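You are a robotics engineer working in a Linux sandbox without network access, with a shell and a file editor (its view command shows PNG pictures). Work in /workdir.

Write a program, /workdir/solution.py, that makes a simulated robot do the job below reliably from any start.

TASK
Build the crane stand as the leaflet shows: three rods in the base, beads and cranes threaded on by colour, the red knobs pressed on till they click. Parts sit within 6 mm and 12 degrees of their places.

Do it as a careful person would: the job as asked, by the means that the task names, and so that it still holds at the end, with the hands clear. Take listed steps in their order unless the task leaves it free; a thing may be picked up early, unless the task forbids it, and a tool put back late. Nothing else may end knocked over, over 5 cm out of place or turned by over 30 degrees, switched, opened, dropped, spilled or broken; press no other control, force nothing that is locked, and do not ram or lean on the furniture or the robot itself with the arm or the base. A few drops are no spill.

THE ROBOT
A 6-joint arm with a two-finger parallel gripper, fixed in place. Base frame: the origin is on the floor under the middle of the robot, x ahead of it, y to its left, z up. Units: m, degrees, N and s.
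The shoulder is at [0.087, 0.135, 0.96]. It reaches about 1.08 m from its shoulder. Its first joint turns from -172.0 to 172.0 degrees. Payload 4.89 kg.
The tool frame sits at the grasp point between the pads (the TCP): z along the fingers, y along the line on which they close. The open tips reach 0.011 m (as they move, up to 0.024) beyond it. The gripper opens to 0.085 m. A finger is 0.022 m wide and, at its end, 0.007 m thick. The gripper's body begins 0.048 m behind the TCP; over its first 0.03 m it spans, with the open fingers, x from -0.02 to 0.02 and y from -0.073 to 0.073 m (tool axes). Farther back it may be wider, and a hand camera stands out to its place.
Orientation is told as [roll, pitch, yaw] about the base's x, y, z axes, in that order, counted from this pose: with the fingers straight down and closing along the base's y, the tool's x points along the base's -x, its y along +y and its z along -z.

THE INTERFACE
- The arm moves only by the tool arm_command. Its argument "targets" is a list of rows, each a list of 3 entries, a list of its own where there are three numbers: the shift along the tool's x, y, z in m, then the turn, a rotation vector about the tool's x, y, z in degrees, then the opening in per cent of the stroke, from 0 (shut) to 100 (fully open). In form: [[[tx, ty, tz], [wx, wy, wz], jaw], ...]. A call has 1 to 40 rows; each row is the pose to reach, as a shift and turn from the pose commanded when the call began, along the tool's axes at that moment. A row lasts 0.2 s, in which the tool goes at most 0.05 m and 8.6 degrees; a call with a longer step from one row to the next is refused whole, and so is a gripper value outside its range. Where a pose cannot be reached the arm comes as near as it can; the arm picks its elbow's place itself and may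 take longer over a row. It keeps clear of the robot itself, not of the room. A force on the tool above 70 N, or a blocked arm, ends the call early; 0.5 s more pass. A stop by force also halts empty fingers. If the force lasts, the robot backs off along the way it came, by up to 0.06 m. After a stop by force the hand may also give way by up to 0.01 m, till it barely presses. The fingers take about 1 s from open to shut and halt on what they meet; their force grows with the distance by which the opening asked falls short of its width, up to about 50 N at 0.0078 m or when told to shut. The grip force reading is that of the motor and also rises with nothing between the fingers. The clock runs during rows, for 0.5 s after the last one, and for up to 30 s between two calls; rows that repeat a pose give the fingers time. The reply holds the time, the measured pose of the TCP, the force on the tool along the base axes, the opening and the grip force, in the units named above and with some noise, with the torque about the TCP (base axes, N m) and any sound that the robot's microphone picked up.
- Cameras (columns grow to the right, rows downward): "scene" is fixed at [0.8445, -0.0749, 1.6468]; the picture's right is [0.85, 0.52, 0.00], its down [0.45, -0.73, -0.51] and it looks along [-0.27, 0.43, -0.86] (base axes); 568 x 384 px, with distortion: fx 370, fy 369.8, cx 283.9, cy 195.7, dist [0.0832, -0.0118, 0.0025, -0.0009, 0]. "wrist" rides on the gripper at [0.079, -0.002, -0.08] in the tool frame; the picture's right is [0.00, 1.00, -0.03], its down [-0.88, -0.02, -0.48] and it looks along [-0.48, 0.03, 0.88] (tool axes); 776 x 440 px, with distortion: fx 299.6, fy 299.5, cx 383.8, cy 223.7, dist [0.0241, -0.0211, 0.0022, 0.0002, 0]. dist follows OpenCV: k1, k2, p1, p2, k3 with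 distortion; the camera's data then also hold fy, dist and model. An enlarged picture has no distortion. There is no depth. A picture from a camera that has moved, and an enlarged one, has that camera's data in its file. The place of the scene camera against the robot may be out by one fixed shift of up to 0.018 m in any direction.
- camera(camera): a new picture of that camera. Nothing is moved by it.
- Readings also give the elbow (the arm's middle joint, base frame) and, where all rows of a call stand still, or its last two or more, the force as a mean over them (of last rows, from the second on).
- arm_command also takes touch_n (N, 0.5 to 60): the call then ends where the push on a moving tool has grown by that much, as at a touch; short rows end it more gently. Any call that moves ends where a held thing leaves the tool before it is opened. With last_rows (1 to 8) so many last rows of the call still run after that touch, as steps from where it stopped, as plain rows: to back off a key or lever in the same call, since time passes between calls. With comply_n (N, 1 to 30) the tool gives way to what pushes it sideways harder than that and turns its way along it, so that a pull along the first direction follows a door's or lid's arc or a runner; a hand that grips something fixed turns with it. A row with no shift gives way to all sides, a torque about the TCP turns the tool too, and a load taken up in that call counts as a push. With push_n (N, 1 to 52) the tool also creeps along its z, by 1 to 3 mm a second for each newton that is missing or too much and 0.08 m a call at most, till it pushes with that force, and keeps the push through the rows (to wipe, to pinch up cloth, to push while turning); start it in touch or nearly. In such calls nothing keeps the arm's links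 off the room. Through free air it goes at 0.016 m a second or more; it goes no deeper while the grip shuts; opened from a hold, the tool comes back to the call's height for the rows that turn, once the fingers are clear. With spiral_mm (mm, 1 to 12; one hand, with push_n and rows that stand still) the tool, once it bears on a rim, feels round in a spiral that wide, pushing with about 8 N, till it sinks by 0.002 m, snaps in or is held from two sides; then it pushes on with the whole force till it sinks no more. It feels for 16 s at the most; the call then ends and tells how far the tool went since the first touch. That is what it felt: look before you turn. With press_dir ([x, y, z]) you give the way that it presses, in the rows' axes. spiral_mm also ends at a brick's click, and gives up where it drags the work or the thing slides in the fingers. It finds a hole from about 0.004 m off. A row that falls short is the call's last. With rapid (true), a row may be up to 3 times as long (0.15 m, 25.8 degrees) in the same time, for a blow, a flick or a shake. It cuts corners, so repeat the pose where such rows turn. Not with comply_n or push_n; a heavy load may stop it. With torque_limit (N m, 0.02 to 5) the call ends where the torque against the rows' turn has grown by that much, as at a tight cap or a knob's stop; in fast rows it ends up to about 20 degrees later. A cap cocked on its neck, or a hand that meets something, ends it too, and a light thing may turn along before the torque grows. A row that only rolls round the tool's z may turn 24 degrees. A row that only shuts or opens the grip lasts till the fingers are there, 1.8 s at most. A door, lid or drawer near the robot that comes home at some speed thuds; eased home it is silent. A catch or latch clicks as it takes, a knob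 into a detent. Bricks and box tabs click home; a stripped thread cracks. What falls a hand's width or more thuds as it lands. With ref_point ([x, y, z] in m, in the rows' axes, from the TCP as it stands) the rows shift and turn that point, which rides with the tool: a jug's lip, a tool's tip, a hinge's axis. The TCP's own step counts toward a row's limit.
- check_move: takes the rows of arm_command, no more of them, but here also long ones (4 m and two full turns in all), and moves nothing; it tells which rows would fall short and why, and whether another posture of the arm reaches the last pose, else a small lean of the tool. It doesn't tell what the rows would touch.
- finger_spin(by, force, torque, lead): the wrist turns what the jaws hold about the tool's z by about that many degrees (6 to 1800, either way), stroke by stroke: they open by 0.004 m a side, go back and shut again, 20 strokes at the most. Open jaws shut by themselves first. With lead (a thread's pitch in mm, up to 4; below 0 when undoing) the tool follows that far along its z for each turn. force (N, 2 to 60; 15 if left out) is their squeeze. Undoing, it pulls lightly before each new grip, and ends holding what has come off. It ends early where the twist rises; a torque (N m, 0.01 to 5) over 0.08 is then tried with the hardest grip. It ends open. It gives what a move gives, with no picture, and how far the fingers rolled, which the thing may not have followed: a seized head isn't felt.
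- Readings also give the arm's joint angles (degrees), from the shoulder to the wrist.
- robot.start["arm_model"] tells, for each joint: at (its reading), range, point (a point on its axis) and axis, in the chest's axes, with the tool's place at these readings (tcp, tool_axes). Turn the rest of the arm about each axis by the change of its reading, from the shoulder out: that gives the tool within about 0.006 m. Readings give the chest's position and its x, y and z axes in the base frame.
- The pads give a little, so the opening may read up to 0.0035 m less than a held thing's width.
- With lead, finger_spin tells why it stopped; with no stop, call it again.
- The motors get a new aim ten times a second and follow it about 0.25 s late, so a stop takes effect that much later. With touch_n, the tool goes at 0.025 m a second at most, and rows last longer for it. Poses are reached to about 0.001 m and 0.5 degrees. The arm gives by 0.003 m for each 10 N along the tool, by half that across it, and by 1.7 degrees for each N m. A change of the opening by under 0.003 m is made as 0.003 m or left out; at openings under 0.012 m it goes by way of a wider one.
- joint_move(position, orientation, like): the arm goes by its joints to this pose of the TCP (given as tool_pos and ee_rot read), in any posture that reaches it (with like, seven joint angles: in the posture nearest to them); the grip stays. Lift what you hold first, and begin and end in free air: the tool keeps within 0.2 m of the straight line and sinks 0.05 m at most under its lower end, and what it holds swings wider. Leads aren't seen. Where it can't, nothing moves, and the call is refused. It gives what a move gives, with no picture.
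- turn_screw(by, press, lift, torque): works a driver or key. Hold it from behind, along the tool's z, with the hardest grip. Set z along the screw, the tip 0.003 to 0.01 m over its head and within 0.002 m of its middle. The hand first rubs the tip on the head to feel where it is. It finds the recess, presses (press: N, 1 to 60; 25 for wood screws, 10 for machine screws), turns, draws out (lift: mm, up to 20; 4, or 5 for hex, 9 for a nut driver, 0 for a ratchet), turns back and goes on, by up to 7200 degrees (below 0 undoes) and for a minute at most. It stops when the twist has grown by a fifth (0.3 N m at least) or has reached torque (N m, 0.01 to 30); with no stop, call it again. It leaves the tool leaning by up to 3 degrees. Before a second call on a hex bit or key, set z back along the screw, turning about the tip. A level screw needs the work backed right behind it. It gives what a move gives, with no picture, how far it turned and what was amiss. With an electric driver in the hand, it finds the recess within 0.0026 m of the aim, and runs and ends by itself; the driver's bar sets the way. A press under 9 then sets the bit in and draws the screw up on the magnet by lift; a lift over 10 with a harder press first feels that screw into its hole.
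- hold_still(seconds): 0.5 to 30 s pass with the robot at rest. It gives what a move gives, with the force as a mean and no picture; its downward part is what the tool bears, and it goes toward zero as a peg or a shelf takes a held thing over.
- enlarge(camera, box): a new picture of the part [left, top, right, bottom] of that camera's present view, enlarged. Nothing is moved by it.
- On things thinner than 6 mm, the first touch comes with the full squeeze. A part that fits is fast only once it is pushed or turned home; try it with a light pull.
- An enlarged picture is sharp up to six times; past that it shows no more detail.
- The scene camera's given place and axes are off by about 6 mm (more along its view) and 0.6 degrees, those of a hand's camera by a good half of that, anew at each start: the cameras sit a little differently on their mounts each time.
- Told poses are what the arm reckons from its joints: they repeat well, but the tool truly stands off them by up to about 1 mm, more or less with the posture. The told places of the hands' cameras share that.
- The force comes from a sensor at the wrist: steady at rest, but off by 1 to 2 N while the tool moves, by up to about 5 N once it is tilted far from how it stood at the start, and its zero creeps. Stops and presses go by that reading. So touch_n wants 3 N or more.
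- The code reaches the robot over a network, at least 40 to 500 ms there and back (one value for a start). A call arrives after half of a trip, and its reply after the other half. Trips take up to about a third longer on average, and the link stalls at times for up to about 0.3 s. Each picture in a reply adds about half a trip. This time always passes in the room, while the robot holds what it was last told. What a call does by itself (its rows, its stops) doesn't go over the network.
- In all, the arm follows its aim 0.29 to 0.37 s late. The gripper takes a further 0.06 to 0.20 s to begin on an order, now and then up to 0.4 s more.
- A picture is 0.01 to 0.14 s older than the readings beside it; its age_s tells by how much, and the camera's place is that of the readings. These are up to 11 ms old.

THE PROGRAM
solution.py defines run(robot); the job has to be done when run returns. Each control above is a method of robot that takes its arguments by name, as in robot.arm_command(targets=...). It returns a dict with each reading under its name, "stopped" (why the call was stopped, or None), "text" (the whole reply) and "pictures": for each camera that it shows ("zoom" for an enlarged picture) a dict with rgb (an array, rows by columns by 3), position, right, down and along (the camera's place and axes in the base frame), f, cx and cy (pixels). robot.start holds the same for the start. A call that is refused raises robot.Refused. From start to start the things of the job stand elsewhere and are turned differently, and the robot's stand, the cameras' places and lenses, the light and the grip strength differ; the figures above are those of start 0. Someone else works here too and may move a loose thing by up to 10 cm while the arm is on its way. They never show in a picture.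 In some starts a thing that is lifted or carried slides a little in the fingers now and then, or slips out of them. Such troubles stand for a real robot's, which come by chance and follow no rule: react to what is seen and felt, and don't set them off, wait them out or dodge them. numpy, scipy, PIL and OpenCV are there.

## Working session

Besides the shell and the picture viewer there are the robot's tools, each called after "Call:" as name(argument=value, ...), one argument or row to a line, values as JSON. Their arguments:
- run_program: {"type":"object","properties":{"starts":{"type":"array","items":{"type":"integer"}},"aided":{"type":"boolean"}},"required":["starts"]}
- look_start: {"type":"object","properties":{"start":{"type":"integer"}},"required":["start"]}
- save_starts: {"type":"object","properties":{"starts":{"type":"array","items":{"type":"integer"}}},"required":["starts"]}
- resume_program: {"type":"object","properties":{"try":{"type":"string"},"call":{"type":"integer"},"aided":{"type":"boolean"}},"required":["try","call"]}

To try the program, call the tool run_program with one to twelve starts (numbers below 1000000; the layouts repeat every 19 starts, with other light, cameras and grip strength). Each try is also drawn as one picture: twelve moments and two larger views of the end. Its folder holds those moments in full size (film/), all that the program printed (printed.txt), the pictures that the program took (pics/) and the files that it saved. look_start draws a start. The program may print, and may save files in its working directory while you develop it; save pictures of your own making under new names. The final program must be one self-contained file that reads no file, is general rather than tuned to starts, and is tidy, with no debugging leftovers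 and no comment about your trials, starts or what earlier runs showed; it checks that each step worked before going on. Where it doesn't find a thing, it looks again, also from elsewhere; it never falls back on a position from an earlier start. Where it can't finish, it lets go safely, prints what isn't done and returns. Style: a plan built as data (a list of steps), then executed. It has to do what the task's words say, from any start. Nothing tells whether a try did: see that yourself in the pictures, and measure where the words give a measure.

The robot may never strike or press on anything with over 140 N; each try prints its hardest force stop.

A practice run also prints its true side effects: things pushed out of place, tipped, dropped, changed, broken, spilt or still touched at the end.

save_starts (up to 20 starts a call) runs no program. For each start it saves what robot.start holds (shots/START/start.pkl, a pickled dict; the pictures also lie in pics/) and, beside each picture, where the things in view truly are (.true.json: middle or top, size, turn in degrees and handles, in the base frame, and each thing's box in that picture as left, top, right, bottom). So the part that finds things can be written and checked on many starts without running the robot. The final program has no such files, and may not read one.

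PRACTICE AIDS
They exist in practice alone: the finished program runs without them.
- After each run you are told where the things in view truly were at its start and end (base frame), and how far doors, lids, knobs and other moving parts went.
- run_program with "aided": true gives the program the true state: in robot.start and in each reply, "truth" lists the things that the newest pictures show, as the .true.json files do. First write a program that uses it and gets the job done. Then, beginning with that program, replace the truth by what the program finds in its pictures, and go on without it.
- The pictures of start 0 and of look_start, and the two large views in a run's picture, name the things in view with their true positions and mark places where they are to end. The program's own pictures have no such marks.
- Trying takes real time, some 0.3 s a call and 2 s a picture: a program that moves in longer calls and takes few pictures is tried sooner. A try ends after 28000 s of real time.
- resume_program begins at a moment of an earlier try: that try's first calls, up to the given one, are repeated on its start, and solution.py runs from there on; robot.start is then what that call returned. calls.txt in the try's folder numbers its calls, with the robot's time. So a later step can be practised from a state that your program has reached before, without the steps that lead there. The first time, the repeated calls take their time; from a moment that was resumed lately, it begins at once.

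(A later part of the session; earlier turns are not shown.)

```bash
cd /workdir && cat src/d_survey.py src/f_arm.py src/g_bench.py
```

```text
# ---------------------------------------------------------------- table, base and leaflet

def level_grid(centre, radius, step):
    """A level square of points round a centre; x runs along the rows."""
    ticks = np.arange(-radius, radius + step / 2, step)
    x, y = np.meshgrid(ticks, ticks)
    return (centre + np.stack([x, y, 0 * x], -1)).astype(np.float32)


def peaks(votes, spacing, floor, count):
    """The indices of the highest local maxima of a map, best first."""
    votes, found = votes.copy(), []
    while len(found) < count and votes.max() > floor:
        row, column = np.unravel_index(np.argmax(votes), votes.shape)
        found.append((row, column))
        cv2.circle(votes, (int(column), int(row)), int(spacing), float(floor), -1)
    return found


def seen_from_above(pictures, images, grid):
    """Each picture's image at the grid's points, and where these are in view."""
    pixels = [picture.project(grid) for picture in pictures]
    return (np.array([sample(image, at) for image, at in zip(images, pixels)]),
            np.array([sample(picture.clear, at) * picture.frames(at)
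                      for picture, at in zip(pictures, pixels)]))


def rough_level(pictures, centre):
    """The height at which the pictures' patterns agree best."""
    patterns = [np.tanh(4 * (cv2.GaussianBlur(p.shade, (0, 0), 1.5)
                             - cv2.GaussianBlur(p.shade, (0, 0), 5))) for p in pictures]

    def agreement(height):
        values, seen = seen_from_above(pictures, patterns,
                                       level_grid(np.r_[centre[:2], height], 0.6, 6 * MM))
        own = ((values * seen) ** 2).sum(0)
        return np.sum((values * seen).sum(0) ** 2 - own) / (np.sum(own * (seen.sum(0) - 1)) + 1)

    best = max(pictures[0].eye[2] - np.arange(0.25, 0.7, 0.012), key=agreement)
    return max(best + np.arange(-9, 10, 3) * MM, key=agreement)


def find_base(pictures, centre, radius):
    """The dark bar whose top lies near the height of `centre`, or None."""
    step, shape = 4 * MM, Shape(base_mesh())
    grid = level_grid(centre, radius, step)
    values, seen = seen_from_above(pictures, [p.shade for p in pictures], grid)
    shade = ((values * seen).sum(0) / np.maximum(seen.sum(0), 1e-3)).astype(np.float32)
    patch = level_grid(np.zeros(3), 0.18, step)
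    yaws, darkness = np.arange(0, 180, 4), []
    for yaw in yaws:
        u, v = (patch @ heading(a) / MM for a in (yaw, yaw + 90))
        half_u, half_v = BASE_SIZE[0] / 2, BASE_SIZE[1] / 2
        inside = (abs(u) < half_u) & (abs(v) < half_v)
        sides = [(abs(v - sign * (half_v + 14)) < 8) & (abs(u) < half_u) for sign in (1, -1)]
        sides += [(abs(u - sign * (half_u + 20)) < 8) & (abs(v) < half_v) for sign in (1, -1)]
        steps = [cv2.filter2D(shade, -1, side / side.sum() - inside / inside.sum()) for side in sides]
        darkness.append(np.min(steps[:2], 0) + np.mean(steps, 0))
    matches, fits = [Match(shape, picture) for picture in pictures], []
    for at in peaks(np.max(darkness, 0), 0.06 / step, 0.1, 4):
        for rise in (-10 * MM, 0, 10 * MM):
            guess = pose(grid[at] + rise * UP) @ turn(UP, yaws[np.argmax(darkness, 0)[at]])
            fits.append(refine(matches, guess, 10 * MM, (0, 0, 3), (7, 5, 3, 2, 2), scale_sd=0.04))
    return max((fit for fit in fits if fit.score > 0.65 and abs(fit.scale - 1) < 0.12),
               key=lambda fit: fit.score, default=None)


def matched_points(pictures):
    """Points in space whose looks are the same in two of the pictures."""
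    sift, cloud = cv2.SIFT_create(contrastThreshold=0.02), []
    marks = [sift.detectAndCompute(cv2.cvtColor(p.rgb, cv2.COLOR_RGB2GRAY), p.clear.astype(np.uint8))
             for p in pictures]
    for (a, (keys_a, looks_a)), (b, (keys_b, looks_b)) in itertools.combinations(zip(pictures, marks), 2):
        eyes = np.array([a.eye, b.eye])
        if min(len(keys_a), len(keys_b)) < 2 or norm(a.eye - b.eye) < 0.05:
            continue
        for best, second in cv2.BFMatcher().knnMatch(looks_a, looks_b, k=2):
            if best.distance < 0.8 * second.distance:
                rays = np.array([a.rays(keys_a[best.queryIdx].pt), b.rays(keys_b[best.trainIdx].pt)])
                point = meet_rays(eyes, rays)
                if angle_between(point - eyes, rays).max() < 0.2 < 5 < angle_between(*rays):
                    cloud.append(point)
    return np.reshape(cloud, (-1, 3))


def leaning_plane(cloud, eye):
    """A frame (x right, y up, z toward the eye) on the steep plane with most of the points."""
    chance, best = np.random.default_rng(0), np.zeros(len(cloud), bool)
    for a, b, c in cloud[chance.integers(len(cloud), size=(600, 3))] if len(cloud) else ():
        normal = unit(np.cross(b - a, c - a))
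        near = np.abs((cloud - a) @ normal) < 4 * MM
        if 0.4 < norm(normal[:2]) and near.sum() > best.sum():
            best = near
    if best.sum() < 30:
        return None
    middle = cloud[best].mean(0)
    normal = np.linalg.svd(cloud[best] - middle, full_matrices=False)[2][2]
    normal *= np.sign(normal @ (eye - middle))
    right = unit(np.cross(UP, normal))
    return pose(middle, np.array([right, np.cross(normal, right), normal]).T)


def find_leaflet(pictures, table):
    """The leaflet's frame, with its origin in the middle of the view from above, or None."""
    cloud = matched_points(pictures)
    plane = leaning_plane(cloud[cloud[:, 2] > table + 0.04], pictures[-1].eye)
    return None if plane is None else read_leaflet(pictures[-1], plane, table)[0]


def read_leaflet(picture, plane, table):
    """The leaflet's frame and the drawn cranes' colours (lower row, upper row; None if unsure).

    The finished stand is drawn once from the side and once from above; both are read.
    """
    grid = apply(plane, level_grid(np.zeros(3), 0.34, MM))
    pixels, names = picture.project(grid), list(CRANE_HUES)
    inks = [sample(picture.likeness(hue, printed=True), pixels) for hue in CRANE_HUES.values()]
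    inks = np.array([np.maximum(cv2.blur(ink, (9, 7)) - cv2.blur(ink, (61, 61)), 0) for ink in inks])
    inks *= picture.frames(pixels) & (grid[..., 2] > table)
    any_ink, best = np.sqrt(inks.max(0)), (-1, None, None)
    for size, lean in itertools.product((0.96, 0.98, 1, 1.02, 1.04), range(-3, 4)):
        spots = np.round(size * DRAWN_CRANES @ turn(UP, lean)[:2, :2].T).astype(int)
        votes = sum(np.roll(any_ink, (-y, -x), (0, 1)) for x, y in spots)
        if votes.max() > best[0]:
            best = votes.max(), lean, spots + np.unravel_index(np.argmax(votes), votes.shape)[::-1]
    _, lean, spots = best
    x, y = spots.T % len(grid)
    evidence = inks[:, y, x].T
    lower, upper, above = evidence.reshape(3, 3, -1)
    chosen = linear_sum_assignment(np.vstack([lower, (upper + above) / 2]), maximize=True)[1]
    sure = evidence[np.arange(9), np.r_[chosen, chosen[3:]]].min() > 0.15
    frame = pose(grid[y[7], x[7]], plane[:3, :3]) @ turn(UP, lean) @ pose(-DRAWN_CRANES[7, 1] * MM * Y_AXIS)
    return frame, [names[k] for k in chosen] if sure else None


# ---------------------------------------------------------------- the arm and its camera

WIDE_OPEN = 0.085
ROWS_PER_CALL = 40


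class Kinematics:
    """The arm's joints for given poses of the hand, with the elbow up."""

    def __init__(self, start):
        model, chest = start["arm_model"], np.array(start["chest position"])
        points, axes = np.array(model["point"]) + chest, np.array(model["axis"])
        across = unit(axes[1])
        wrist = points[5] + axes[5] * ((points[6] - points[5]) @ axes[5])
        self.hub = points[0]
        self.upper, self.fore, self.link = (
            norm(np.cross(b - a, across))
            for a, b in ((points[1], points[3]), (points[3], points[4]), (points[4], wrist)))
        self.side = (wrist - self.hub) @ across
        self.hand = norm(np.array(model["tcp"]) + chest - wrist)
        self.limits = np.delete(model["range"], 2, 0) + (5, -5)
        self.limits[2] = (18, 150)
        self.limits[3] = (0, 235)
        self.limits[4] = (25, 155)

    def solve(self, hands):
        """The joint angles, and points along the wrist and the forearm."""
        hands = np.reshape(hands, (-1, 4, 4))
        x, z = hands[:, :3, 0], hands[:, :3, 2]
        wrist = hands[:, :3, 3] - self.hand * z
        arm = wrist - self.hub
        q1 = bearing(arm) - np.degrees(np.arcsin(np.clip(self.side / norm(arm[:, :2]), -1, 1)))
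        out, across = heading(q1), heading(q1 + 90)
        link = unit(np.cross(z, across))
        knuckle = wrist - self.link * link
        r, h = np.sum((knuckle - self.hub) * out, 1), knuckle[:, 2] - self.hub[2]
        bend = np.arccos(np.clip((r * r + h * h - self.upper ** 2 - self.fore ** 2)
                                 / (2 * self.upper * self.fore), -1, 1))
        lean = np.arctan2(r, h) - np.arctan2(self.fore * np.sin(bend),
                                             self.upper + self.fore * np.cos(bend))
        q4 = np.degrees(lean + bend + np.arctan2(link[:, 2], np.sum(link * out, 1)))
        q6 = np.degrees(np.arctan2(np.sum(np.cross(x, link) * z, 1), -np.sum(link * x, 1)))
        joints = np.stack([q1, np.degrees(lean), np.degrees(bend), q4, angle_between(across, z), q6], 1)
        elbow = self.hub + self.upper * (np.sin(lean)[:, None] * out + np.cos(lean)[:, None] * UP)
        forearm = np.linspace(knuckle - self.side * across, elbow, 6)
        return joints, np.stack([wrist + 0.06 * z, wrist, knuckle, *forearm[:4]], 1)

    def reaches(self, hands):
        """Whether the arm can go through these poses, one after the other."""
        joints = self.solve(hands)[0]
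        return bool(((joints > self.limits[:, 0]) & (joints < self.limits[:, 1])).all()
                    and (np.abs(np.diff(joints, axis=0)) < 70).all())

    def glide(self, a, b, step):
        """Poses from a to b that ease in and out and keep the wrist off its stop."""
        joints = self.solve([a, b])[0]
        spin = np.diff(joints[:, 0] - joints[:, 5])[0]
        level = [swing(T[:3, 2], -UP) @ T[:3, 1] for T in (a, b)]
        spin += wrap(bearing(level[1]) - bearing(level[0]) - spin)
        rest = turn_vector((turn(UP, spin) @ a)[:3, :3].T @ b[:3, :3])
        way = b[:3, 3] - a[:3, 3]
        count = int(np.ceil(max(norm(way) / step, (abs(spin) + norm(rest)) / 5.6, 1)))
        shares = np.arange(1, count + 1) / count
        return [pose(a[:3, 3] + way * t, (turn(UP, spin * t) @ a @ turn(rest, norm(rest) * t))[:3, :3])
                for t in shares ** 2 * (3 - 2 * shares)]


def straight(a, b, step):
    """Evenly spaced poses from a (left out) to b."""
    rest, way = turn_vector(a[:3, :3].T @ b[:3, :3]), b[:3, 3] - a[:3, 3]
    count = int(np.ceil(max(norm(way) / step, norm(rest) / 4, 1)))
    return [shifted(a @ turn(rest, norm(rest) * t), way * t) for t in np.arange(1, count + 1) / count]


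class Arm:
    """Moves the hand along poses in the base frame and keeps the newest readings."""

    def __init__(self, robot):
        self.robot, self.kinematics = robot, Kinematics(robot.start)
        self.at = self.gap = self.force = None
        self.clicks = 0
        self.note(robot.start)
        self.aim, self.opening = self.at, WIDE_OPEN

    def note(self, reply):
        axes = Rotation.from_euler("xyz", reply["ee_rot"], degrees=True).as_matrix()
        self.at = pose(reply["tool_pos"], axes @ np.diag([-1.0, 1.0, -1.0]))
        self.gap = reply["finger_gap"]
        self.force = np.array(reply.get("mean force", reply["force"]), float)
        self.listen(reply)

    def listen(self, reply):
        self.clicks += any(word in str(reply.get("heard")) for word in ("snap", "click"))
        return reply

    def follow(self, poses, **options):
        """Goes through the poses; True if something stopped the hand on the way."""
        for first in range(0, len(poses), ROWS_PER_CALL):
            chunk = poses[first:first + ROWS_PER_CALL]
            rows = [[step[:3, 3].tolist(), turn_vector(step[:3, :3]).tolist(),
                     float(100 * self.opening / WIDE_OPEN)] for step in inverse(self.aim) @ chunk]
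            reply = self.robot.arm_command(targets=rows, **options)
            self.note(reply)
            stopped = reply["stopped"]
            self.aim = self.at if stopped or "push_n" in options else chunk[-1]
            if stopped and "left the tool" in stopped:
                raise Slipped("it slipped out of the fingers")
            if stopped:
                return True
        return False

    def fly(self, poses):
        """Goes through free air, where the readings also tell what pose is commanded."""
        if self.follow(poses):
            raise Setback("the hand was stopped on its way")
        shift = self.at[:3, 3] - self.aim[:3, 3]
        twist = turn_vector(self.aim[:3, :3].T @ self.at[:3, :3])
        trust = 1.0 if norm(shift) > 1.5 * MM or norm(twist) > 0.8 else 0.2
        self.aim = shifted(self.aim @ turn(twist, trust * norm(twist)), trust * shift)

    def back_off(self):
        self.follow(straight(self.aim, self.aim @ pose(-0.05 * UP), 0.01))

    def set_gap(self, gap):
        if abs(gap - self.opening) > 0.1 * MM:
            self.opening = float(np.clip(gap, 0, WIDE_OPEN))
            self.follow([self.aim] * 2)


class Eye:
    """The wrist camera. Its true place on the hand is found from the look of the pads."""

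    def __init__(self, robot, arm):
        self.robot, self.arm, self.lens = robot, arm, robot.start["pictures"]["wrist"]
        self.told_mounts = [inverse(arm.at) @ self.told(self.lens)]
        self.mount, self.cast = self.told_mounts[0], np.ones(3)
        self.size = np.array(self.lens["rgb"].shape[1::-1])

    @staticmethod
    def told(shot):
        axes = np.array([shot["right"], shot["down"], shot["along"]]).T
        return pose(shot["position"], Rotation.from_matrix(axes).as_matrix())

    def pixel(self, hand, point):
        """Where a point appears in the whole picture, and its depth."""
        p = apply(inverse(hand @ self.mount), point)
        return self.lens["f"] * p[:2] / max(p[2], 1e-3) + (self.lens["cx"], self.lens["cy"]), p[2]

    def sees(self, hand, gap, point):
        pixel = self.pixel(hand, point)[0]
        around = apply(inverse(hand), point) + 3 * MM * np.vstack([np.eye(3), -np.eye(3)])
        return (((pixel > 25) & (pixel < self.size - 25)).all()
                and not finger_shape(round(gap, 3)).hides(self.mount[:3, 3], around).any())

    def shoot(self, point, field):
        if point is None:
            return self.arm.listen(self.robot.camera(camera="wrist"))["pictures"]["wrist"]
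        pixel, depth = self.pixel(self.arm.at, point)
        half = self.size / 2 * np.clip(field * self.lens["f"] / depth / self.size[1], 1 / 6, 0.9)
        middle = np.clip(pixel, half, self.size - half)
        box = [int(v) for v in (*(middle - half), *(middle + half))]
        return self.arm.listen(self.robot.enlarge(camera="wrist", box=box))["pictures"]["zoom"]

    def take(self, point=None, field=None):
        """The whole view, or one that is `field` metres high round a point."""
        shot = self.shoot(point, field)
        self.told_mounts.append(inverse(self.arm.at) @ self.told(shot))
        mean = np.mean(self.told_mounts, 0)
        hand = self.told(shot) @ inverse(pose(mean[:3, 3], Rotation.from_matrix(mean[:3, :3]).as_matrix()))
        return Picture(shot, hand @ self.mount, hand, self.arm.gap, self.cast)

    def calibrate(self):
        """Whether the pads were seen well enough."""
        pictures = []
        for gap, field in ((0.02, 0.05), (WIDE_OPEN, 0.085)):
            self.arm.set_gap(gap)
            shot = self.shoot(apply(self.arm.at, (0.011, 0, finger_reach(gap) - 0.019)), field)
            pictures.append(Picture(shot, self.told_mounts[0], pose(), self.arm.gap))
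        pads = fit_pads(pictures)
        if pads.score > GOOD_FIT:
            self.mount = inverse(pads.place) @ self.told_mounts[0]
            self.cast = colour_cast(pictures[-1], pads.place)
        return pads.score > GOOD_FIT


# ---------------------------------------------------------------- what is known of the table

class Bench:
    """Where the things stand, and how far the hand stays from them."""

    def __init__(self, base, scale, leaflet):
        self.base, self.scale, self.leaflet = base, scale, leaflet
        self.base_shape, self.sheet = Shape(base_mesh(), scale), Shape(sheet_mesh())
        self.base_skin, self.sheet_skin = self.base_shape.surface(7 * MM), self.sheet.surface(15 * MM)
        sorts = [Sort(kind, scale) for kind in ("rod", "bead", "knob", "ring", "peg")]
        sorts += [Sort("crane", scale, colour) for colour in CRANE_HUES]
        self.sorts = {sort.name: sort for sort in sorts}
        self.loose, self.stacks = [], [[], [], []]
        self.extent = np.vstack([np.zeros(3), apply(base, self.base_shape.vertices),
                                 apply(leaflet, self.sheet.vertices)])

    def mm(self, size):
        return size * MM * self.scale

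    @property
    def table(self):
        return self.base[2, 3] - self.mm(BASE_SIZE[2])

    def on_mat(self, point):
        return np.r_[point[:2], self.table + MAT_THICKNESS * MM]

    def hole(self, post):
        if self.stacks[post]:
            return apply(self.stacks[post][0].place, self.mm(HOLE_DEPTH) * UP)
        return apply(self.base, (post - 1) * self.mm(HOLE_PITCH) * X_AXIS)

    def entry(self, post):
        """Where the next part goes in: the hole, or the tip of the rod in it."""
        if not self.stacks[post]:
            return self.hole(post)
        rod = self.stacks[post][0]
        return apply(rod.place, rod.sort.length * UP)

    def seat(self, sort, post):
        """Where the lower end of the next part belongs."""
        hole, entry = self.hole(post), self.entry(post)
        if sort.kind in ("rod", "knob"):
            return entry - self.mm(HOLE_DEPTH if sort.kind == "rod" else KNOB_SET_DEPTH) * UP
        rise = self.mm(FOOT_LENGTH - HOLE_DEPTH) + sum(p.sort.length for p in self.stacks[post][1:])
        return hole + (entry - hole) * rise / (entry - hole)[2]

    def move_base(self, base):
        if base[:3, 0] @ self.base[:3, 0] < 0:
            base = base @ turn(UP, 180)
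        for part in itertools.chain(*self.stacks):
            part.place = base @ inverse(self.base) @ part.place
        self.base = base

    def screens(self):
        """The big things, behind which no part is looked for."""
        return [(self.sheet, self.leaflet)] + [
            (part.sort.shape, part.place) for part in itertools.chain(*self.stacks)]

    def obstacles(self, *without):
        """Points on everything but the given parts; the leaflet is given some room."""
        parts = [part for part in itertools.chain(self.loose, *self.stacks) if part not in without]
        middle = self.sheet_skin.mean(0)
        sheet = middle + (self.sheet_skin - middle) * 1.05 + 6 * MM * UP
        return np.vstack([apply(self.base, self.base_skin), apply(self.leaflet, sheet)]
                         + [apply(part.place, part.sort.skin) for part in parts])


class Pilot:
    """Finds free poses and free ways for the hand."""

    BONE_RADIUS = 0.062

    def __init__(self, arm, eye, bench):
        self.arm, self.eye, self.bench, self.kinematics = arm, eye, bench, arm.kinematics
        camera = eye.mount[:3, 3] / MM
        self.body = np.array([[(-20, -45, -78), (20, 45, -48)], [(-57, -45, -160), (45, 45, -78)],
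                              [(40, -22, -135), (camera[0], 22, -78)], [camera - 20, camera + 20]])

    def clearance(self, hand, gap, cloud, load=None):
        """The least distance of hand, wrist and load (a part in the tool frame) from the
        points, and of all but the fingertips from the table; 0.03 at most."""
        boxes = np.concatenate([finger_boxes(gap), self.body]) * MM
        if load is not None:
            corners = apply(load.place, load.sort.shape.vertices)
            boxes = np.concatenate([boxes, [[corners.min(0), corners.max(0)]]])
        middles, halves = boxes.mean(1), np.diff(boxes, axis=1)[:, 0] / 2
        heights = apply(hand, middles)[:, 2] - halves @ np.abs(hand[2, :3]) - self.bench.table
        bones = self.kinematics.solve(hand)[1][0]
        local = apply(inverse(hand), cloud)
        near = local[((local > boxes.min((0, 1)) - 0.03) & (local < boxes.max((0, 1)) + 0.03)).all(1)]
        tall = cloud[cloud[:, 2] > bones[:, 2].min() - 0.1]
        return min(norm(np.maximum(np.abs(near[:, None] - middles) - halves, 0)).min(initial=0.03),
                   norm(tall[:, None] - bones).min(initial=1) - self.BONE_RADIUS,
                   bones[:, 2].min() - self.BONE_RADIUS - self.bench.table,
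                   np.delete(heights, FINGERTIP_BOXES).min() - MAT_THICKNESS * MM)

    def overreach(self, hand):
        """How far hand and wrist stand out of the part of the room that is known to be free."""
        sides = heading(np.arange(0.0, 360, 15)).T
        points = np.vstack([apply(hand, self.eye.mount[:3, 3] * (0.5, 1, 1)), hand[:3, 3],
                            self.kinematics.solve(hand)[1][0, :3]])
        return max(((points @ sides).max(0) - (self.bench.extent @ sides).max(0)).max() - 0.06, 0)

    def route(self, goal, load):
        """A way from the present pose that is as low and direct as the things allow."""
        start, cloud = self.arm.aim, self.bench.obstacles()

        def room(hand):
            return self.clearance(hand, self.arm.gap, cloud, load)

        def corner(hand, height, pull):
            inward = unit((self.kinematics.hub - hand[:3, 3]) * (1, 1, 0))
            return shifted(hand, max(height - hand[2, 3], 0) * UP + pull * inward)

        wanted = min(20 * MM, 0.8 * room(start), 0.8 * room(goal))
        low, best = min(start[2, 3], goal[2, 3]), (-1, None)
        detours = sorted(itertools.product(np.arange(0, 0.45, 0.03), (0, 0.03, 0.08, 0.16, 0.26)), key=sum)
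        for rise, pull in detours:
            stops = [start, corner(start, low + rise, pull), corner(goal, low + rise, pull), goal]
            legs = [(a, b) for a, b in zip(stops, stops[1:]) if not np.allclose(a, b, atol=1e-5)]
            probes = [hand for leg in legs for hand in self.kinematics.glide(*leg, 0.012)] + [goal]
            if not self.kinematics.reaches(probes[1:] + [goal]):
                continue
            least = 1.0
            for hand in probes:
                least = min(least, room(hand))
                if least <= best[0]:
                    break
            best = max(best, (least, legs), key=lambda option: option[0])
            if least >= wanted:
                break
        if best[0] < 0.4 * wanted:
            raise Setback("there is no free way for the hand")
        step = 0.03 if load is None else 0.02
        return [hand for a, b in best[1] for hand in self.kinematics.glide(a, b, step) + [b]] or [goal]

    def go(self, goal, load=None):
        self.arm.fly(self.route(goal, load))

    def is_free(self, hand, gap, cloud, load=None):
        return self.kinematics.reaches(hand) and self.clearance(hand, gap, cloud, load) > 9 * MM

    def viewpoints(self, hand, gap, target, load=None):
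        """Two free poses above this one, from which the target is seen from two sides."""
        cloud, found = self.bench.obstacles(), []
        across = unit(hand[:3, 1] * (1, 1, 0))
        back = np.cross(across, UP)
        for rise, ahead, side in itertools.product((0.012, 0.045, 0.09), (0.02, -0.025),
                                                   (0.035, -0.035, 0.085, -0.085)):
            view = shifted(hand, rise * UP + ahead * back + side * across)
            hidden = load is not None and load.sort.shape.hides(
                apply(inverse(load.place), self.eye.mount[:3, 3]),
                apply(inverse(view @ load.place), target + 4 * MM * np.vstack([np.eye(3), -np.eye(3)]))
            ).any()
            if hidden or not self.eye.sees(view, gap, target) or not self.is_free(view, gap, cloud, load):
                continue
            for other in found:
                if abs((view - other)[:3, 3] @ across) > 0.045:
                    return sorted([other, view], key=lambda T: norm((T - self.arm.aim)[:3, 3]))
            found.append(view)
        return None

    def lookout(self, point, distance, side, elevation):
        """A free pose whose camera looks at a point from about this direction, or None."""
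        cloud, homeward = self.bench.obstacles(), bearing(self.kinematics.hub - point)
        for aside, flatter, farther in itertools.product((0, 20, -20), (0, 12, -12, 24, -24), (1, 1.25)):
            around, slope = homeward + side + aside, np.radians(elevation - flatter)
            camera = point + distance * farther * (heading(around) * np.cos(slope) + UP * np.sin(slope))
            axes = hand_axes(around, elevation - flatter - 74)
            hand = pose(camera - axes @ self.eye.mount[:3, 3], axes)
            if self.is_free(hand, WIDE_OPEN, cloud) and not self.overreach(hand):
                return hand
        return None
```

```bash
cd /workdir && cat src/h_plan.py src/i_scout.py
```

```text
# ---------------------------------------------------------------- choosing grips

# The point of the part's axis that is gripped (mm below its top), how far the
# fingertips reach past it, and by how much the fingers squeeze.
GRIPS = {"rod": (18, 14, 3.6), "bead": (9.4, 5, 2), "crane": (4.5, 5, 2), "knob": (6.5, 4.5, 4)}
HOVER = 14 * MM


@dataclass
class Stance:
    """How the hand holds a part over a post; `hand` has the part's lower end at the origin."""
    cost: float
    hand: np.ndarray
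    drop: float
    views: list


@dataclass
class Grasp:
    cost: float
    part: Part
    place: np.ndarray
    hand: np.ndarray
    opening: float
    above: np.ndarray
    views: list


def upright_grips(part):
    """(cost, the part's place, the hand's pose) for grips that come from the part's top."""
    sort = part.sort
    below, bite, _ = GRIPS[sort.kind]
    for side, tilt in itertools.product(range(0, 360, 15), (0, -10, 10, -20, 20, -30, 30, -42)):
        askew = abs(wrap(2 * side)) / 2 if sort.kind == "crane" else 0
        reach = finger_reach(sort.width) - (bite - 2.5 * ramp(askew, 15, 45)) * MM
        hand = pose((sort.length - below * MM) * UP, hand_axes(side, tilt)) @ pose(-reach * UP)
        yield 0.3 * abs(tilt) + 0.5 * askew, part.place, part.place @ hand


def lying_grips(part):
    """The same for a lying part: the hand leans toward the end that is to come up."""
    sort = part.sort
    flipped = part.place @ sort.end_over_end
    share, leans, spare = (0.8, (12, 20), 0) if sort.kind == "rod" else (0.55, (40, 30, 20), MM)
    for place in [part.place, flipped] if sort.kind == "bead" else [part.place]:
        axis = place[:3, 2]
        across = unit(np.cross(axis, UP))
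        spot = pose(apply(place, share * sort.length * UP),
                    np.array([np.cross(across, axis), across, axis]).T)
        for (rank, lean), sign in itertools.product(enumerate(leans), (1, -1)):
            hand = spot @ pose(axes=hand_axes(90 + 90 * sign, sign * (90 - lean)))
            corner = apply(hand, (11 * MM * sign, 0, finger_reach(sort.width))) - hand[:3, 3]
            depth = min(spot[2, 3] - part.lowest - spare, 8 * MM)
            yield 5 * rank, place, shifted(hand, 2 * MM * axis - depth * UP - corner)


def pushing_hands(scale):
    """(cost, the hand's pose on a crane) with the shut fingertips at a wing, the tail or the neck.
    The narrow sides of the pads push most exactly."""
    limbs = (((0, 42, 18), 0), ((0, -42, 18), 0), ((-31, 0, 26), 15), ((27, 0, 24), 15))
    for (spot, cost), lean, swerve, roll in itertools.product(
            limbs, (20, 45, 60, 72), (0, 30, -30, 60, -60), (90, -90, 0, 180)):
        tips = pose(np.array(spot) * MM * scale) @ turn(UP, bearing(np.array(spot)) + swerve) @ turn(Y_AXIS, lean)
        yield (cost + abs(swerve) / 3 + 20 * (roll % 180 == 0),
               tips @ pose(axes=hand_axes(roll)) @ pose(-finger_reach(0) * UP))


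def pinched(place):
    """A part's place in the tool frame once the pads have centred it."""
    axis = place[:3, 2]
    return pose(place[:3, 3] * (1, 0, 1), swing(axis, unit(axis * (1, 0, 1))) @ place[:3, :3])


class Planner:
    """Chooses grips that are free and in reach both where a part lies and where it goes."""

    def __init__(self, pilot):
        self.pilot, self.bench, self.arm = pilot, pilot.bench, pilot.arm
        self.kinematics = pilot.kinematics
        self.blocked = []

    def awkwardness(self, hand):
        roll = self.kinematics.solve(hand)[0][0, 5]
        change = norm(turn_vector(self.arm.aim[:3, :3].T @ hand[:3, :3]))
        nearby = norm((self.arm.aim - hand)[:2, 3]) < 0.1
        return (0.3 * angle_between(hand[:3, 2], -UP) + 0.03 * abs(roll) + 0.05 * change * nearby
                + 500 * self.pilot.overreach(hand))

    def stance(self, load, post):
        """The best way to bring a part (in the tool frame) down on a post, or None."""
        bench, sort = self.bench, load.sort
        entry, seat, rod = bench.entry(post), bench.seat(sort, post), bench.stacks[post][:1]
        cloud = bench.obstacles(*rod)
        shaft = apply(rod[0].place, rod[0].sort.skin) if rod else np.zeros((0, 3))
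        spins = [bearing(bench.base[:3, 0])] if sort.kind == "crane" else range(0, 360, 15)
        hands = [turn(UP, spin) @ inverse(load.place) for spin in spins]
        costs = [self.awkwardness(shifted(hand, entry)) for hand in hands]

        def is_clear(hand):
            return (self.pilot.clearance(hand, sort.width + 8 * MM, cloud) > 3.5 * MM
                    and self.pilot.clearance(hand, sort.width + 4 * MM, shaft) > 3.5 * MM)

        for k in np.argsort(costs):
            above, way = shifted(hands[k], entry + HOVER * UP), line_points(entry, seat, 3 * MM)
            if not self.kinematics.reaches([above, shifted(hands[k], seat)]):
                continue
            clear = list(itertools.takewhile(lambda p: is_clear(shifted(hands[k], p)), way))
            if len(clear) < min(len(way), 9):
                continue
            views = self.pilot.viewpoints(above, sort.width, entry, load)
            if views:
                drop = (clear[-1] - seat)[2]
                cost = costs[k] + (25 + drop / MM) * (sort.kind == "crane" and drop > 0)
                return Stance(cost, hands[k], drop, views)
        return None

    def grasp(self, part, post):
        """The best way to take a part that is to go on a post, or None."""
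        sort, cloud, best = part.sort, self.bench.obstacles(part), None
        own = apply(part.place, sort.skin)
        limbs = own[norm(sort.skin[:, :2]) > sort.width / 2 + 2.5 * MM]
        lying = sort.kind != "crane" and abs(part.place[2, 2]) < 0.6
        grips = [(cost + self.awkwardness(hand), place, hand)
                 for cost, place, hand in (lying_grips if lying else upright_grips)(part)]
        for cost, place, hand in sorted(grips, key=lambda grip: grip[0]):
            if best and cost + 4 > best.cost:
                break
            tips = apply(hand, finger_reach(sort.width) * UP)
            above = shifted(hand, (own[:, 2].max() + HOVER - tips[2]) * UP)
            if not self.kinematics.reaches([above, hand]):
                continue
            for opening in sort.width + np.array([10, 7, 5]) * MM:
                room = min(self.pilot.clearance(shifted(hand, rise * UP), opening, cloud)
                           for rise in (0, 0.012, 0.03))
                room = min(room, 3 * self.pilot.clearance(hand, opening, limbs))
                if room > 6 * MM:
                    break
            cost += 6 * max(7 - room / MM, 0) + 40 * sum(
                norm((hand - other)[:3, 3]) < 0.02 and abs(hand[:3, 1] @ other[:3, 1]) > 0.9
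                and hand[:3, 2] @ other[:3, 2] > 0.97 for other in self.blocked)
            if room < MM or best and cost > best.cost:
                continue
            stance = self.stance(Part(sort, pinched(inverse(hand) @ place)), post)
            if stance and (not best or cost + stance.cost < best.cost):
                views = self.pilot.viewpoints(above, opening, focus(part))
                if views:
                    best = Grasp(cost + stance.cost, part, place, hand, opening, above, views)
        return best

    def press(self, knob):
        """The pose in which the shut fingertips rest on a knob, or None."""
        top, cloud = apply(knob.place, knob.sort.length * UP), self.bench.obstacles(knob)
        for tilt, side in itertools.product((0, -8, -16, -28), (0, 45, -45, 90, -90)):
            tips = pose(top, hand_axes(bearing(self.kinematics.hub - top) + side, tilt))
            hand = tips @ pose((-9 * MM * (tilt != 0), 0, -finger_reach(0)))
            if all(self.pilot.is_free(shifted(hand, rise * UP), 0, cloud) for rise in (0, 0.03)):
                return hand
        return None

    def stroke(self, crane, angle):
        """Poses in which the shut fingers come in, push a crane round its rod by as much
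        of an angle as there is room for, and leave; or None."""
        pilot, cloud, best = self.pilot, self.bench.obstacles(crane), (np.inf, None)
        own = apply(crane.place, crane.sort.shape.surface(MM))

        def carried(hand, degrees, back=0.0):
            return crane.place @ turn(UP, np.sign(angle) * degrees) @ hand @ pose(-back * UP)

        def is_free(hand):
            return self.kinematics.reaches(hand) and pilot.clearance(hand, 0, cloud) > 4 * MM

        options = [(cost + self.awkwardness(carried(hand, 0)), hand)
                   for cost, hand in pushing_hands(self.bench.scale)]
        for cost, hand in sorted(options, key=lambda option: option[0]):
            if cost > best[0] or not self.kinematics.reaches(carried(hand, -25)):
                continue
            touch = next((a for a in range(0, -50, -1) if pilot.clearance(carried(hand, a), 0, own) > 0), 0)
            backs = np.linspace(0.05, 0, 9)
            poses = [carried(hand, touch - 8, back) for back in backs]
            if not touch or pilot.clearance(poses[-1], 0, own) < 2 * MM or not all(map(is_free, poses)):
                continue
            turns = list(itertools.takewhile(lambda a: is_free(carried(hand, touch + a)),
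                                             line_points([-6], [abs(angle) + 2.5], 2.5)[:, 0]))
            if turns and turns[-1] > 3:
                poses += [carried(hand, touch + a) for a in turns + turns[-1:] * 2]
                poses += [carried(hand, touch + turns[-1] - 8, back) for back in [0, *backs[::-1]]]
                if cost + abs(angle) - turns[-1] < best[0] and self.kinematics.reaches(poses):
                    best = cost + abs(angle) - turns[-1], poses
        return best[1]


def focus(part):
    """The point of a part that matters for the grip."""
    return apply(part.place, part.sort.length * UP * (0.88 if part.sort.kind == "rod" else 0.6))


# ---------------------------------------------------------------- looking round

KIT = {"rod": 3, "bead": 6, "knob": 3, "crane": 1, "ring": 3, "peg": 12}
CLOSE_FIELD = {"rod": 0.075, "bead": 0.065, "knob": 0.065, "crane": 0.125}


def look_over_table(arm, eye, scene, span, height):
    """Pictures along an arc round the place that the scene camera is aimed at, and that place."""
    hub, along = arm.kinematics.hub * (1, 1, 0), np.array(scene["along"])
    ahead = bearing(scene["position"] + along * (height - 0.45 - scene["position"][2]) / along[2] - hub)
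    stations = [(ahead + side, 2, height) for side in range(-span, span + 1, 15)]
    pictures = []
    for towards, tilt, level in stations + [(ahead, -32, height - 0.05)]:
        axes = hand_axes(towards + 180, tilt)
        hand = pose(hub + 0.5 * heading(towards) + level * UP - axes @ eye.mount[:3, 3], axes)
        arm.fly(arm.kinematics.glide(arm.aim, hand, 0.03))
        pictures.append(eye.take())
    return pictures, hub + 0.72 * heading(ahead)


def survey(arm, eye, scene):
    """Finds the base and the leaflet."""
    start_height = arm.aim[2, 3]
    for _ in range(3):
        arm.fly(arm.kinematics.glide(arm.aim, shifted(arm.aim, 0.04 * UP), 0.03))
        if eye.calibrate():
            break
    else:
        raise CannotFinish("the wrist camera does not show the fingers")
    for span, rise in ((30, 0.18), (45, 0.24), (60, 0.15)):
        pictures, centre = look_over_table(arm, eye, scene, span, start_height + rise)
        centre[2] = rough_level(pictures[:-1], centre) + 11 * MM
        base = find_base(pictures[:-1], centre, 0.015 * span)
        leaflet = base and find_leaflet(pictures, base.place[2, 3] - BASE_SIZE[2] * MM)
        if leaflet is not None:
            facing = turn(UP, 0 if base.place[:3, 0] @ leaflet[:3, 0] > 0 else 180)
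            return Bench(base.place @ facing, base.scale, leaflet), pictures[:-1]
    raise CannotFinish("the base and the leaflet were not both found")


class Scout:
    """Keeps the knowledge of the table up to date."""

    def __init__(self, pilot):
        self.pilot, self.bench, self.arm, self.eye = pilot, pilot.bench, pilot.arm, pilot.eye
        self.searched, self.lost = [], []

    def pictures_from(self, views, point, field, load=None):
        pictures = []
        for view in views:
            if view is not None:
                self.pilot.go(view, load)
                pictures.append(self.eye.take(point, field))
        return pictures

    def read_colours(self):
        bench = self.bench
        for side, elevation in ((0, 50), (20, 40), (-20, 40), (0, 65)):
            middle = apply(bench.leaflet, (-0.085, 0.01, 0))
            view = self.pilot.lookout(middle, 0.48, side, elevation)
            for picture in self.pictures_from([view], middle, 0.25):
                leaflet, colours = read_leaflet(picture, bench.leaflet, bench.table)
                if colours:
                    bench.leaflet = leaflet
                    return colours
        raise CannotFinish("the colours on the leaflet could not be read")

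    def known(self, sort):
        return [part for part in self.bench.loose if part.sort is sort]

    def unbuilt(self, sort):
        return KIT[sort.kind] - sum(part.sort is sort for part in itertools.chain(*self.bench.stacks))

    def was_lost(self, part):
        """Whether a part has been sought in vain at this very place."""
        return any(other.sort is part.sort and overlap(part, other) for other in self.lost)

    def register(self, pictures, centre, radius, kinds, fallen=False):
        """Notes the parts in the pictures; clear new sightings displace the others."""
        bench = self.bench
        for kind, sort in itertools.product(kinds, bench.sorts.values()):
            if sort.kind != kind or self.unbuilt(sort) <= 0:
                continue
            screens = bench.screens() + [(part.sort.shape, part.place) for part in bench.loose
                                         if part.sort.kind == "crane" != kind]
            older = sorted(self.known(sort), key=lambda part: -norm(part.middle - centre))
            expected = [part for part in older if norm(part.middle - centre) < radius
                        and all(picture.shows(part.middle)[0] for picture in pictures)]
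            seen = []
            for fit in find_parts(sort, pictures, centre, radius, screens, fallen, expected):
                part = Part(sort, fit.place, fit.evidence > CLEAR_EVIDENCE)
                part.sure |= any(other.sure for other in older if overlap(other, part))
                older = [other for other in older if not overlap(other, part)]
                seen += [part] if part.sure or not self.was_lost(part) else []
            for part in expected:
                part.sure = False
            kept = sorted(seen + older, key=lambda part: not part.sure)[:self.unbuilt(sort)]
            bench.loose = [part for part in bench.loose if part.sort is not sort] + kept
        bench.extent = np.vstack([bench.extent] + [part.middle for part in bench.loose if part.sure])

    def search(self, point):
        """Looks closely at the table round a point, each time from other sides."""
        bench, centre = self.bench, self.bench.on_mat(point)
        visits = sum(norm(centre - other) < 0.05 for other in self.searched)
        self.searched.append(centre)
        self.arm.set_gap(WIDE_OPEN)
        views = [self.pilot.lookout(centre, (0.4, 0.32)[visits % 2], side + (0, 20, -20)[visits % 3], slope)
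                 for side, slope in ((-40, 62), (0, 72), (40, 62))]
        pictures = self.pictures_from(views, centre, 0.35)
        if len(pictures) > 1:
            self.register(pictures, centre, 0.22, ("crane", "rod", "bead", "knob", "ring", "peg"), True)
            if norm((centre - bench.base[:3, 3])[:2]) < 0.2:
                self.register(pictures, bench.base[:3, 3], 0.16, ("crane", "rod", "bead", "knob"), True)

    def missing(self, sorts):
        return [sort for sort in sorts
                if sum(part.sure for part in self.known(sort)) < self.unbuilt(sort)]

    def search_for(self, sorts, point, most):
        """Searches at the point, at unsure sightings and ever farther off until none is missing."""
        bench, hub = self.bench, self.arm.kinematics.hub * (1, 1, 0)
        ahead = bearing(bench.base[:3, 3] - hub)
        places = [hub + radius * heading(ahead + side) for radius, step in ((0.62, 20), (0.86, 16))
                  for side in np.arange(-3, 4) * step]
        places = [point] + sorted(places, key=lambda place: norm((place - point)[:2]))
        first = len(self.searched)
        while self.missing(sorts) and places and len(self.searched) < first + most:
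            hints = [part.middle for sort in self.missing(sorts) for part in self.known(sort)
                     if not part.sure and all(norm((part.middle - other)[:2]) > 0.08
                                              for other in [point] + self.searched[first:])]
            self.search(hints[0] if hints and len(self.searched) > first else places.pop(0))

    def take_stock(self, overview):
        bench = self.bench
        self.register(overview, bench.on_mat(bench.base[:3, 3]), 0.65, ("crane", "knob", "bead", "ring"))
        for kinds in (("rod", "bead", "knob", "ring"), ("crane",)):
            middles = [part.middle for part in bench.loose if part.sort.kind in kinds]
            sorts = [sort for sort in bench.sorts.values() if sort.kind in kinds[:3]]
            self.search_for(sorts, np.mean(middles or [bench.base[:3, 3]], 0), 5)

    def find_base_again(self, load=None):
        bench = self.bench
        middle = bench.base[:3, 3]
        views = [self.pilot.lookout(middle, 0.46, side, 66) for side in (-40, 0, 40)]
        pictures = self.pictures_from(views, middle, 0.55, load)
        fit = find_base(pictures, middle, 0.35) if len(pictures) > 1 else None
        if fit:
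            bench.move_base(shifted(fit.place, (middle[2] - fit.place[2, 3]) * UP))

    def fit_in_place(self, part, pictures):
        """The fit of a part that is thought to sit on a rod, turned any way."""
        sort, frame = part.sort, pose(part.middle)
        others = [(other.sort.shape, other.place) for other in itertools.chain(*self.bench.stacks)
                  if other is not part and other.sort.kind != "rod" and other.middle[2] > part.middle[2]]
        rough, sharp = ([Match(sort.shape, p.coarse(part.middle, detail), sort.hue, others)
                         for p in pictures] for detail in (1.3, 3.5))
        spins, turn_sd = (range(0, 180, 12), (1, 1, 10)) if sort.kind == "crane" else ([0], 0)
        shift_sd = np.array([2, 2, 2 if len(pictures) > 1 else 0.02]) * MM
        fit = max((refine(rough, part.place @ turn(UP, spin), shift_sd, turn_sd, (7, 4, 2), frame)
                   for spin in spins), key=lambda fit: fit.evidence)
        ways = sort.lookalikes if sort.kind == "crane" else [pose()]
        fit = max((refine(sharp, fit.place @ way, shift_sd, turn_sd, (4, 3, 2), frame) for way in ways),
                  key=lambda fit: fit.evidence)
        if fit.score < GOOD_FIT or norm((fit.place - part.place)[:3, 3]) > 6 * MM:
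            return None
        part.place = pose(part.place[:3, 3]) @ turn(UP, bearing(fit.place[:3, 0]))
        return fit

    def view_posts(self, posts, sides, elevation):
        """For each of these posts, pictures from the nearer long side of the stand."""
        bench, shots = self.bench, []
        points = [bench.hole(post) + bench.mm(75) * UP for post in posts]
        middle = np.mean(points, 0)
        front = wrap(2 * (bearing(bench.base[:3, 1]) - bearing(self.arm.kinematics.hub - middle))) / 2
        for side in sides:
            view = self.pilot.lookout(middle, 0.28, np.clip(front, -65, 65) + side, elevation)
            if view is not None:
                self.pilot.go(view)
                shots.append([self.eye.take(point, 0.17) for point in points])
        return [[row[k] for row in shots] for k in range(len(posts))]

    def sees_in_place(self, part, pictures):
        if part.sort.kind != "rod":
            return self.fit_in_place(part, pictures) is not None
        tip = part.place @ pose(part.sort.length * UP)
        fit = measure_tip(tip, 30, pictures, np.array([5, 5, 0]) * MM)
        return fit.score > FAIR_FIT

    def sight_cranes(self, elevation):
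        """For each crane on the stand, the turn that would make it face as the leaflet shows."""
        bench, turns = self.bench, {}
        for stack, pictures in zip(bench.stacks, self.view_posts(range(3), (-22, 22), elevation)):
            for crane in [part for part in stack[::-1] if part.sort.kind == "crane"]:
                if not self.sees_in_place(crane, pictures):
                    self.find_base_again()
                    raise Setback(f"the {crane.sort.name} is not seen in its place")
                turns[crane] = wrap(bearing(bench.base[:3, 0]) - bearing(crane.place[:3, 0]))
        return turns

    def sight_post(self, post, pictures):
        """Measures where the next part goes in; False if that is not seen where expected."""
        bench, stack = self.bench, self.bench.stacks[post]
        entry = bench.entry(post)
        if not stack:
            fit = measure_shape(Shape(hole_mesh(), bench.scale), None, pose(entry), pictures, 8 * MM)
            if fit.worst > FAIR_FIT:
                bench.base = shifted(bench.base, fit.place[:3, 3] - entry)
            return fit.worst > FAIR_FIT
        rod, reach = stack[0], np.array([6, 6, 1.5]) * MM
        bare = (entry - bench.seat(bench.sorts["bead"], post))[2]
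        if bare < 0.02:
            crane = self.fit_in_place(stack[-1], pictures)
            if crane is None:
                return False
            top = apply(crane.place, stack[-1].sort.length * UP)
            entry, reach = top + bare * rod.place[:3, 2], np.full(3, 1.5 * MM)
        fit = measure_tip(pose(entry, rod.place[:3, :3]), min(bare / MM - 2, 30), pictures, reach)
        if fit.worst > FAIR_FIT:
            entry = fit.place[:3, 3]
        elif bare >= 0.02:
            return False
        axis = unit(entry - rod.place[:3, 3])
        rod.place = pose(entry - rod.sort.length * axis, swing(UP, axis))
        return True

    def sight_load(self, load):
        """Measures how the part sits in the fingers, where it may have slid."""
        sort = load.sort
        heights = (0.015, sort.length - 0.012) if sort.kind == "rod" else (0.015,)
        pictures = [self.eye.take(apply(self.arm.at @ load.place, height * UP),
                                  0.075 if sort.kind in ("rod", "crane") else 0.055) for height in heights]
        load.place = fit_in_hand(load, [picture.in_tool_frame() for picture in pictures])
```

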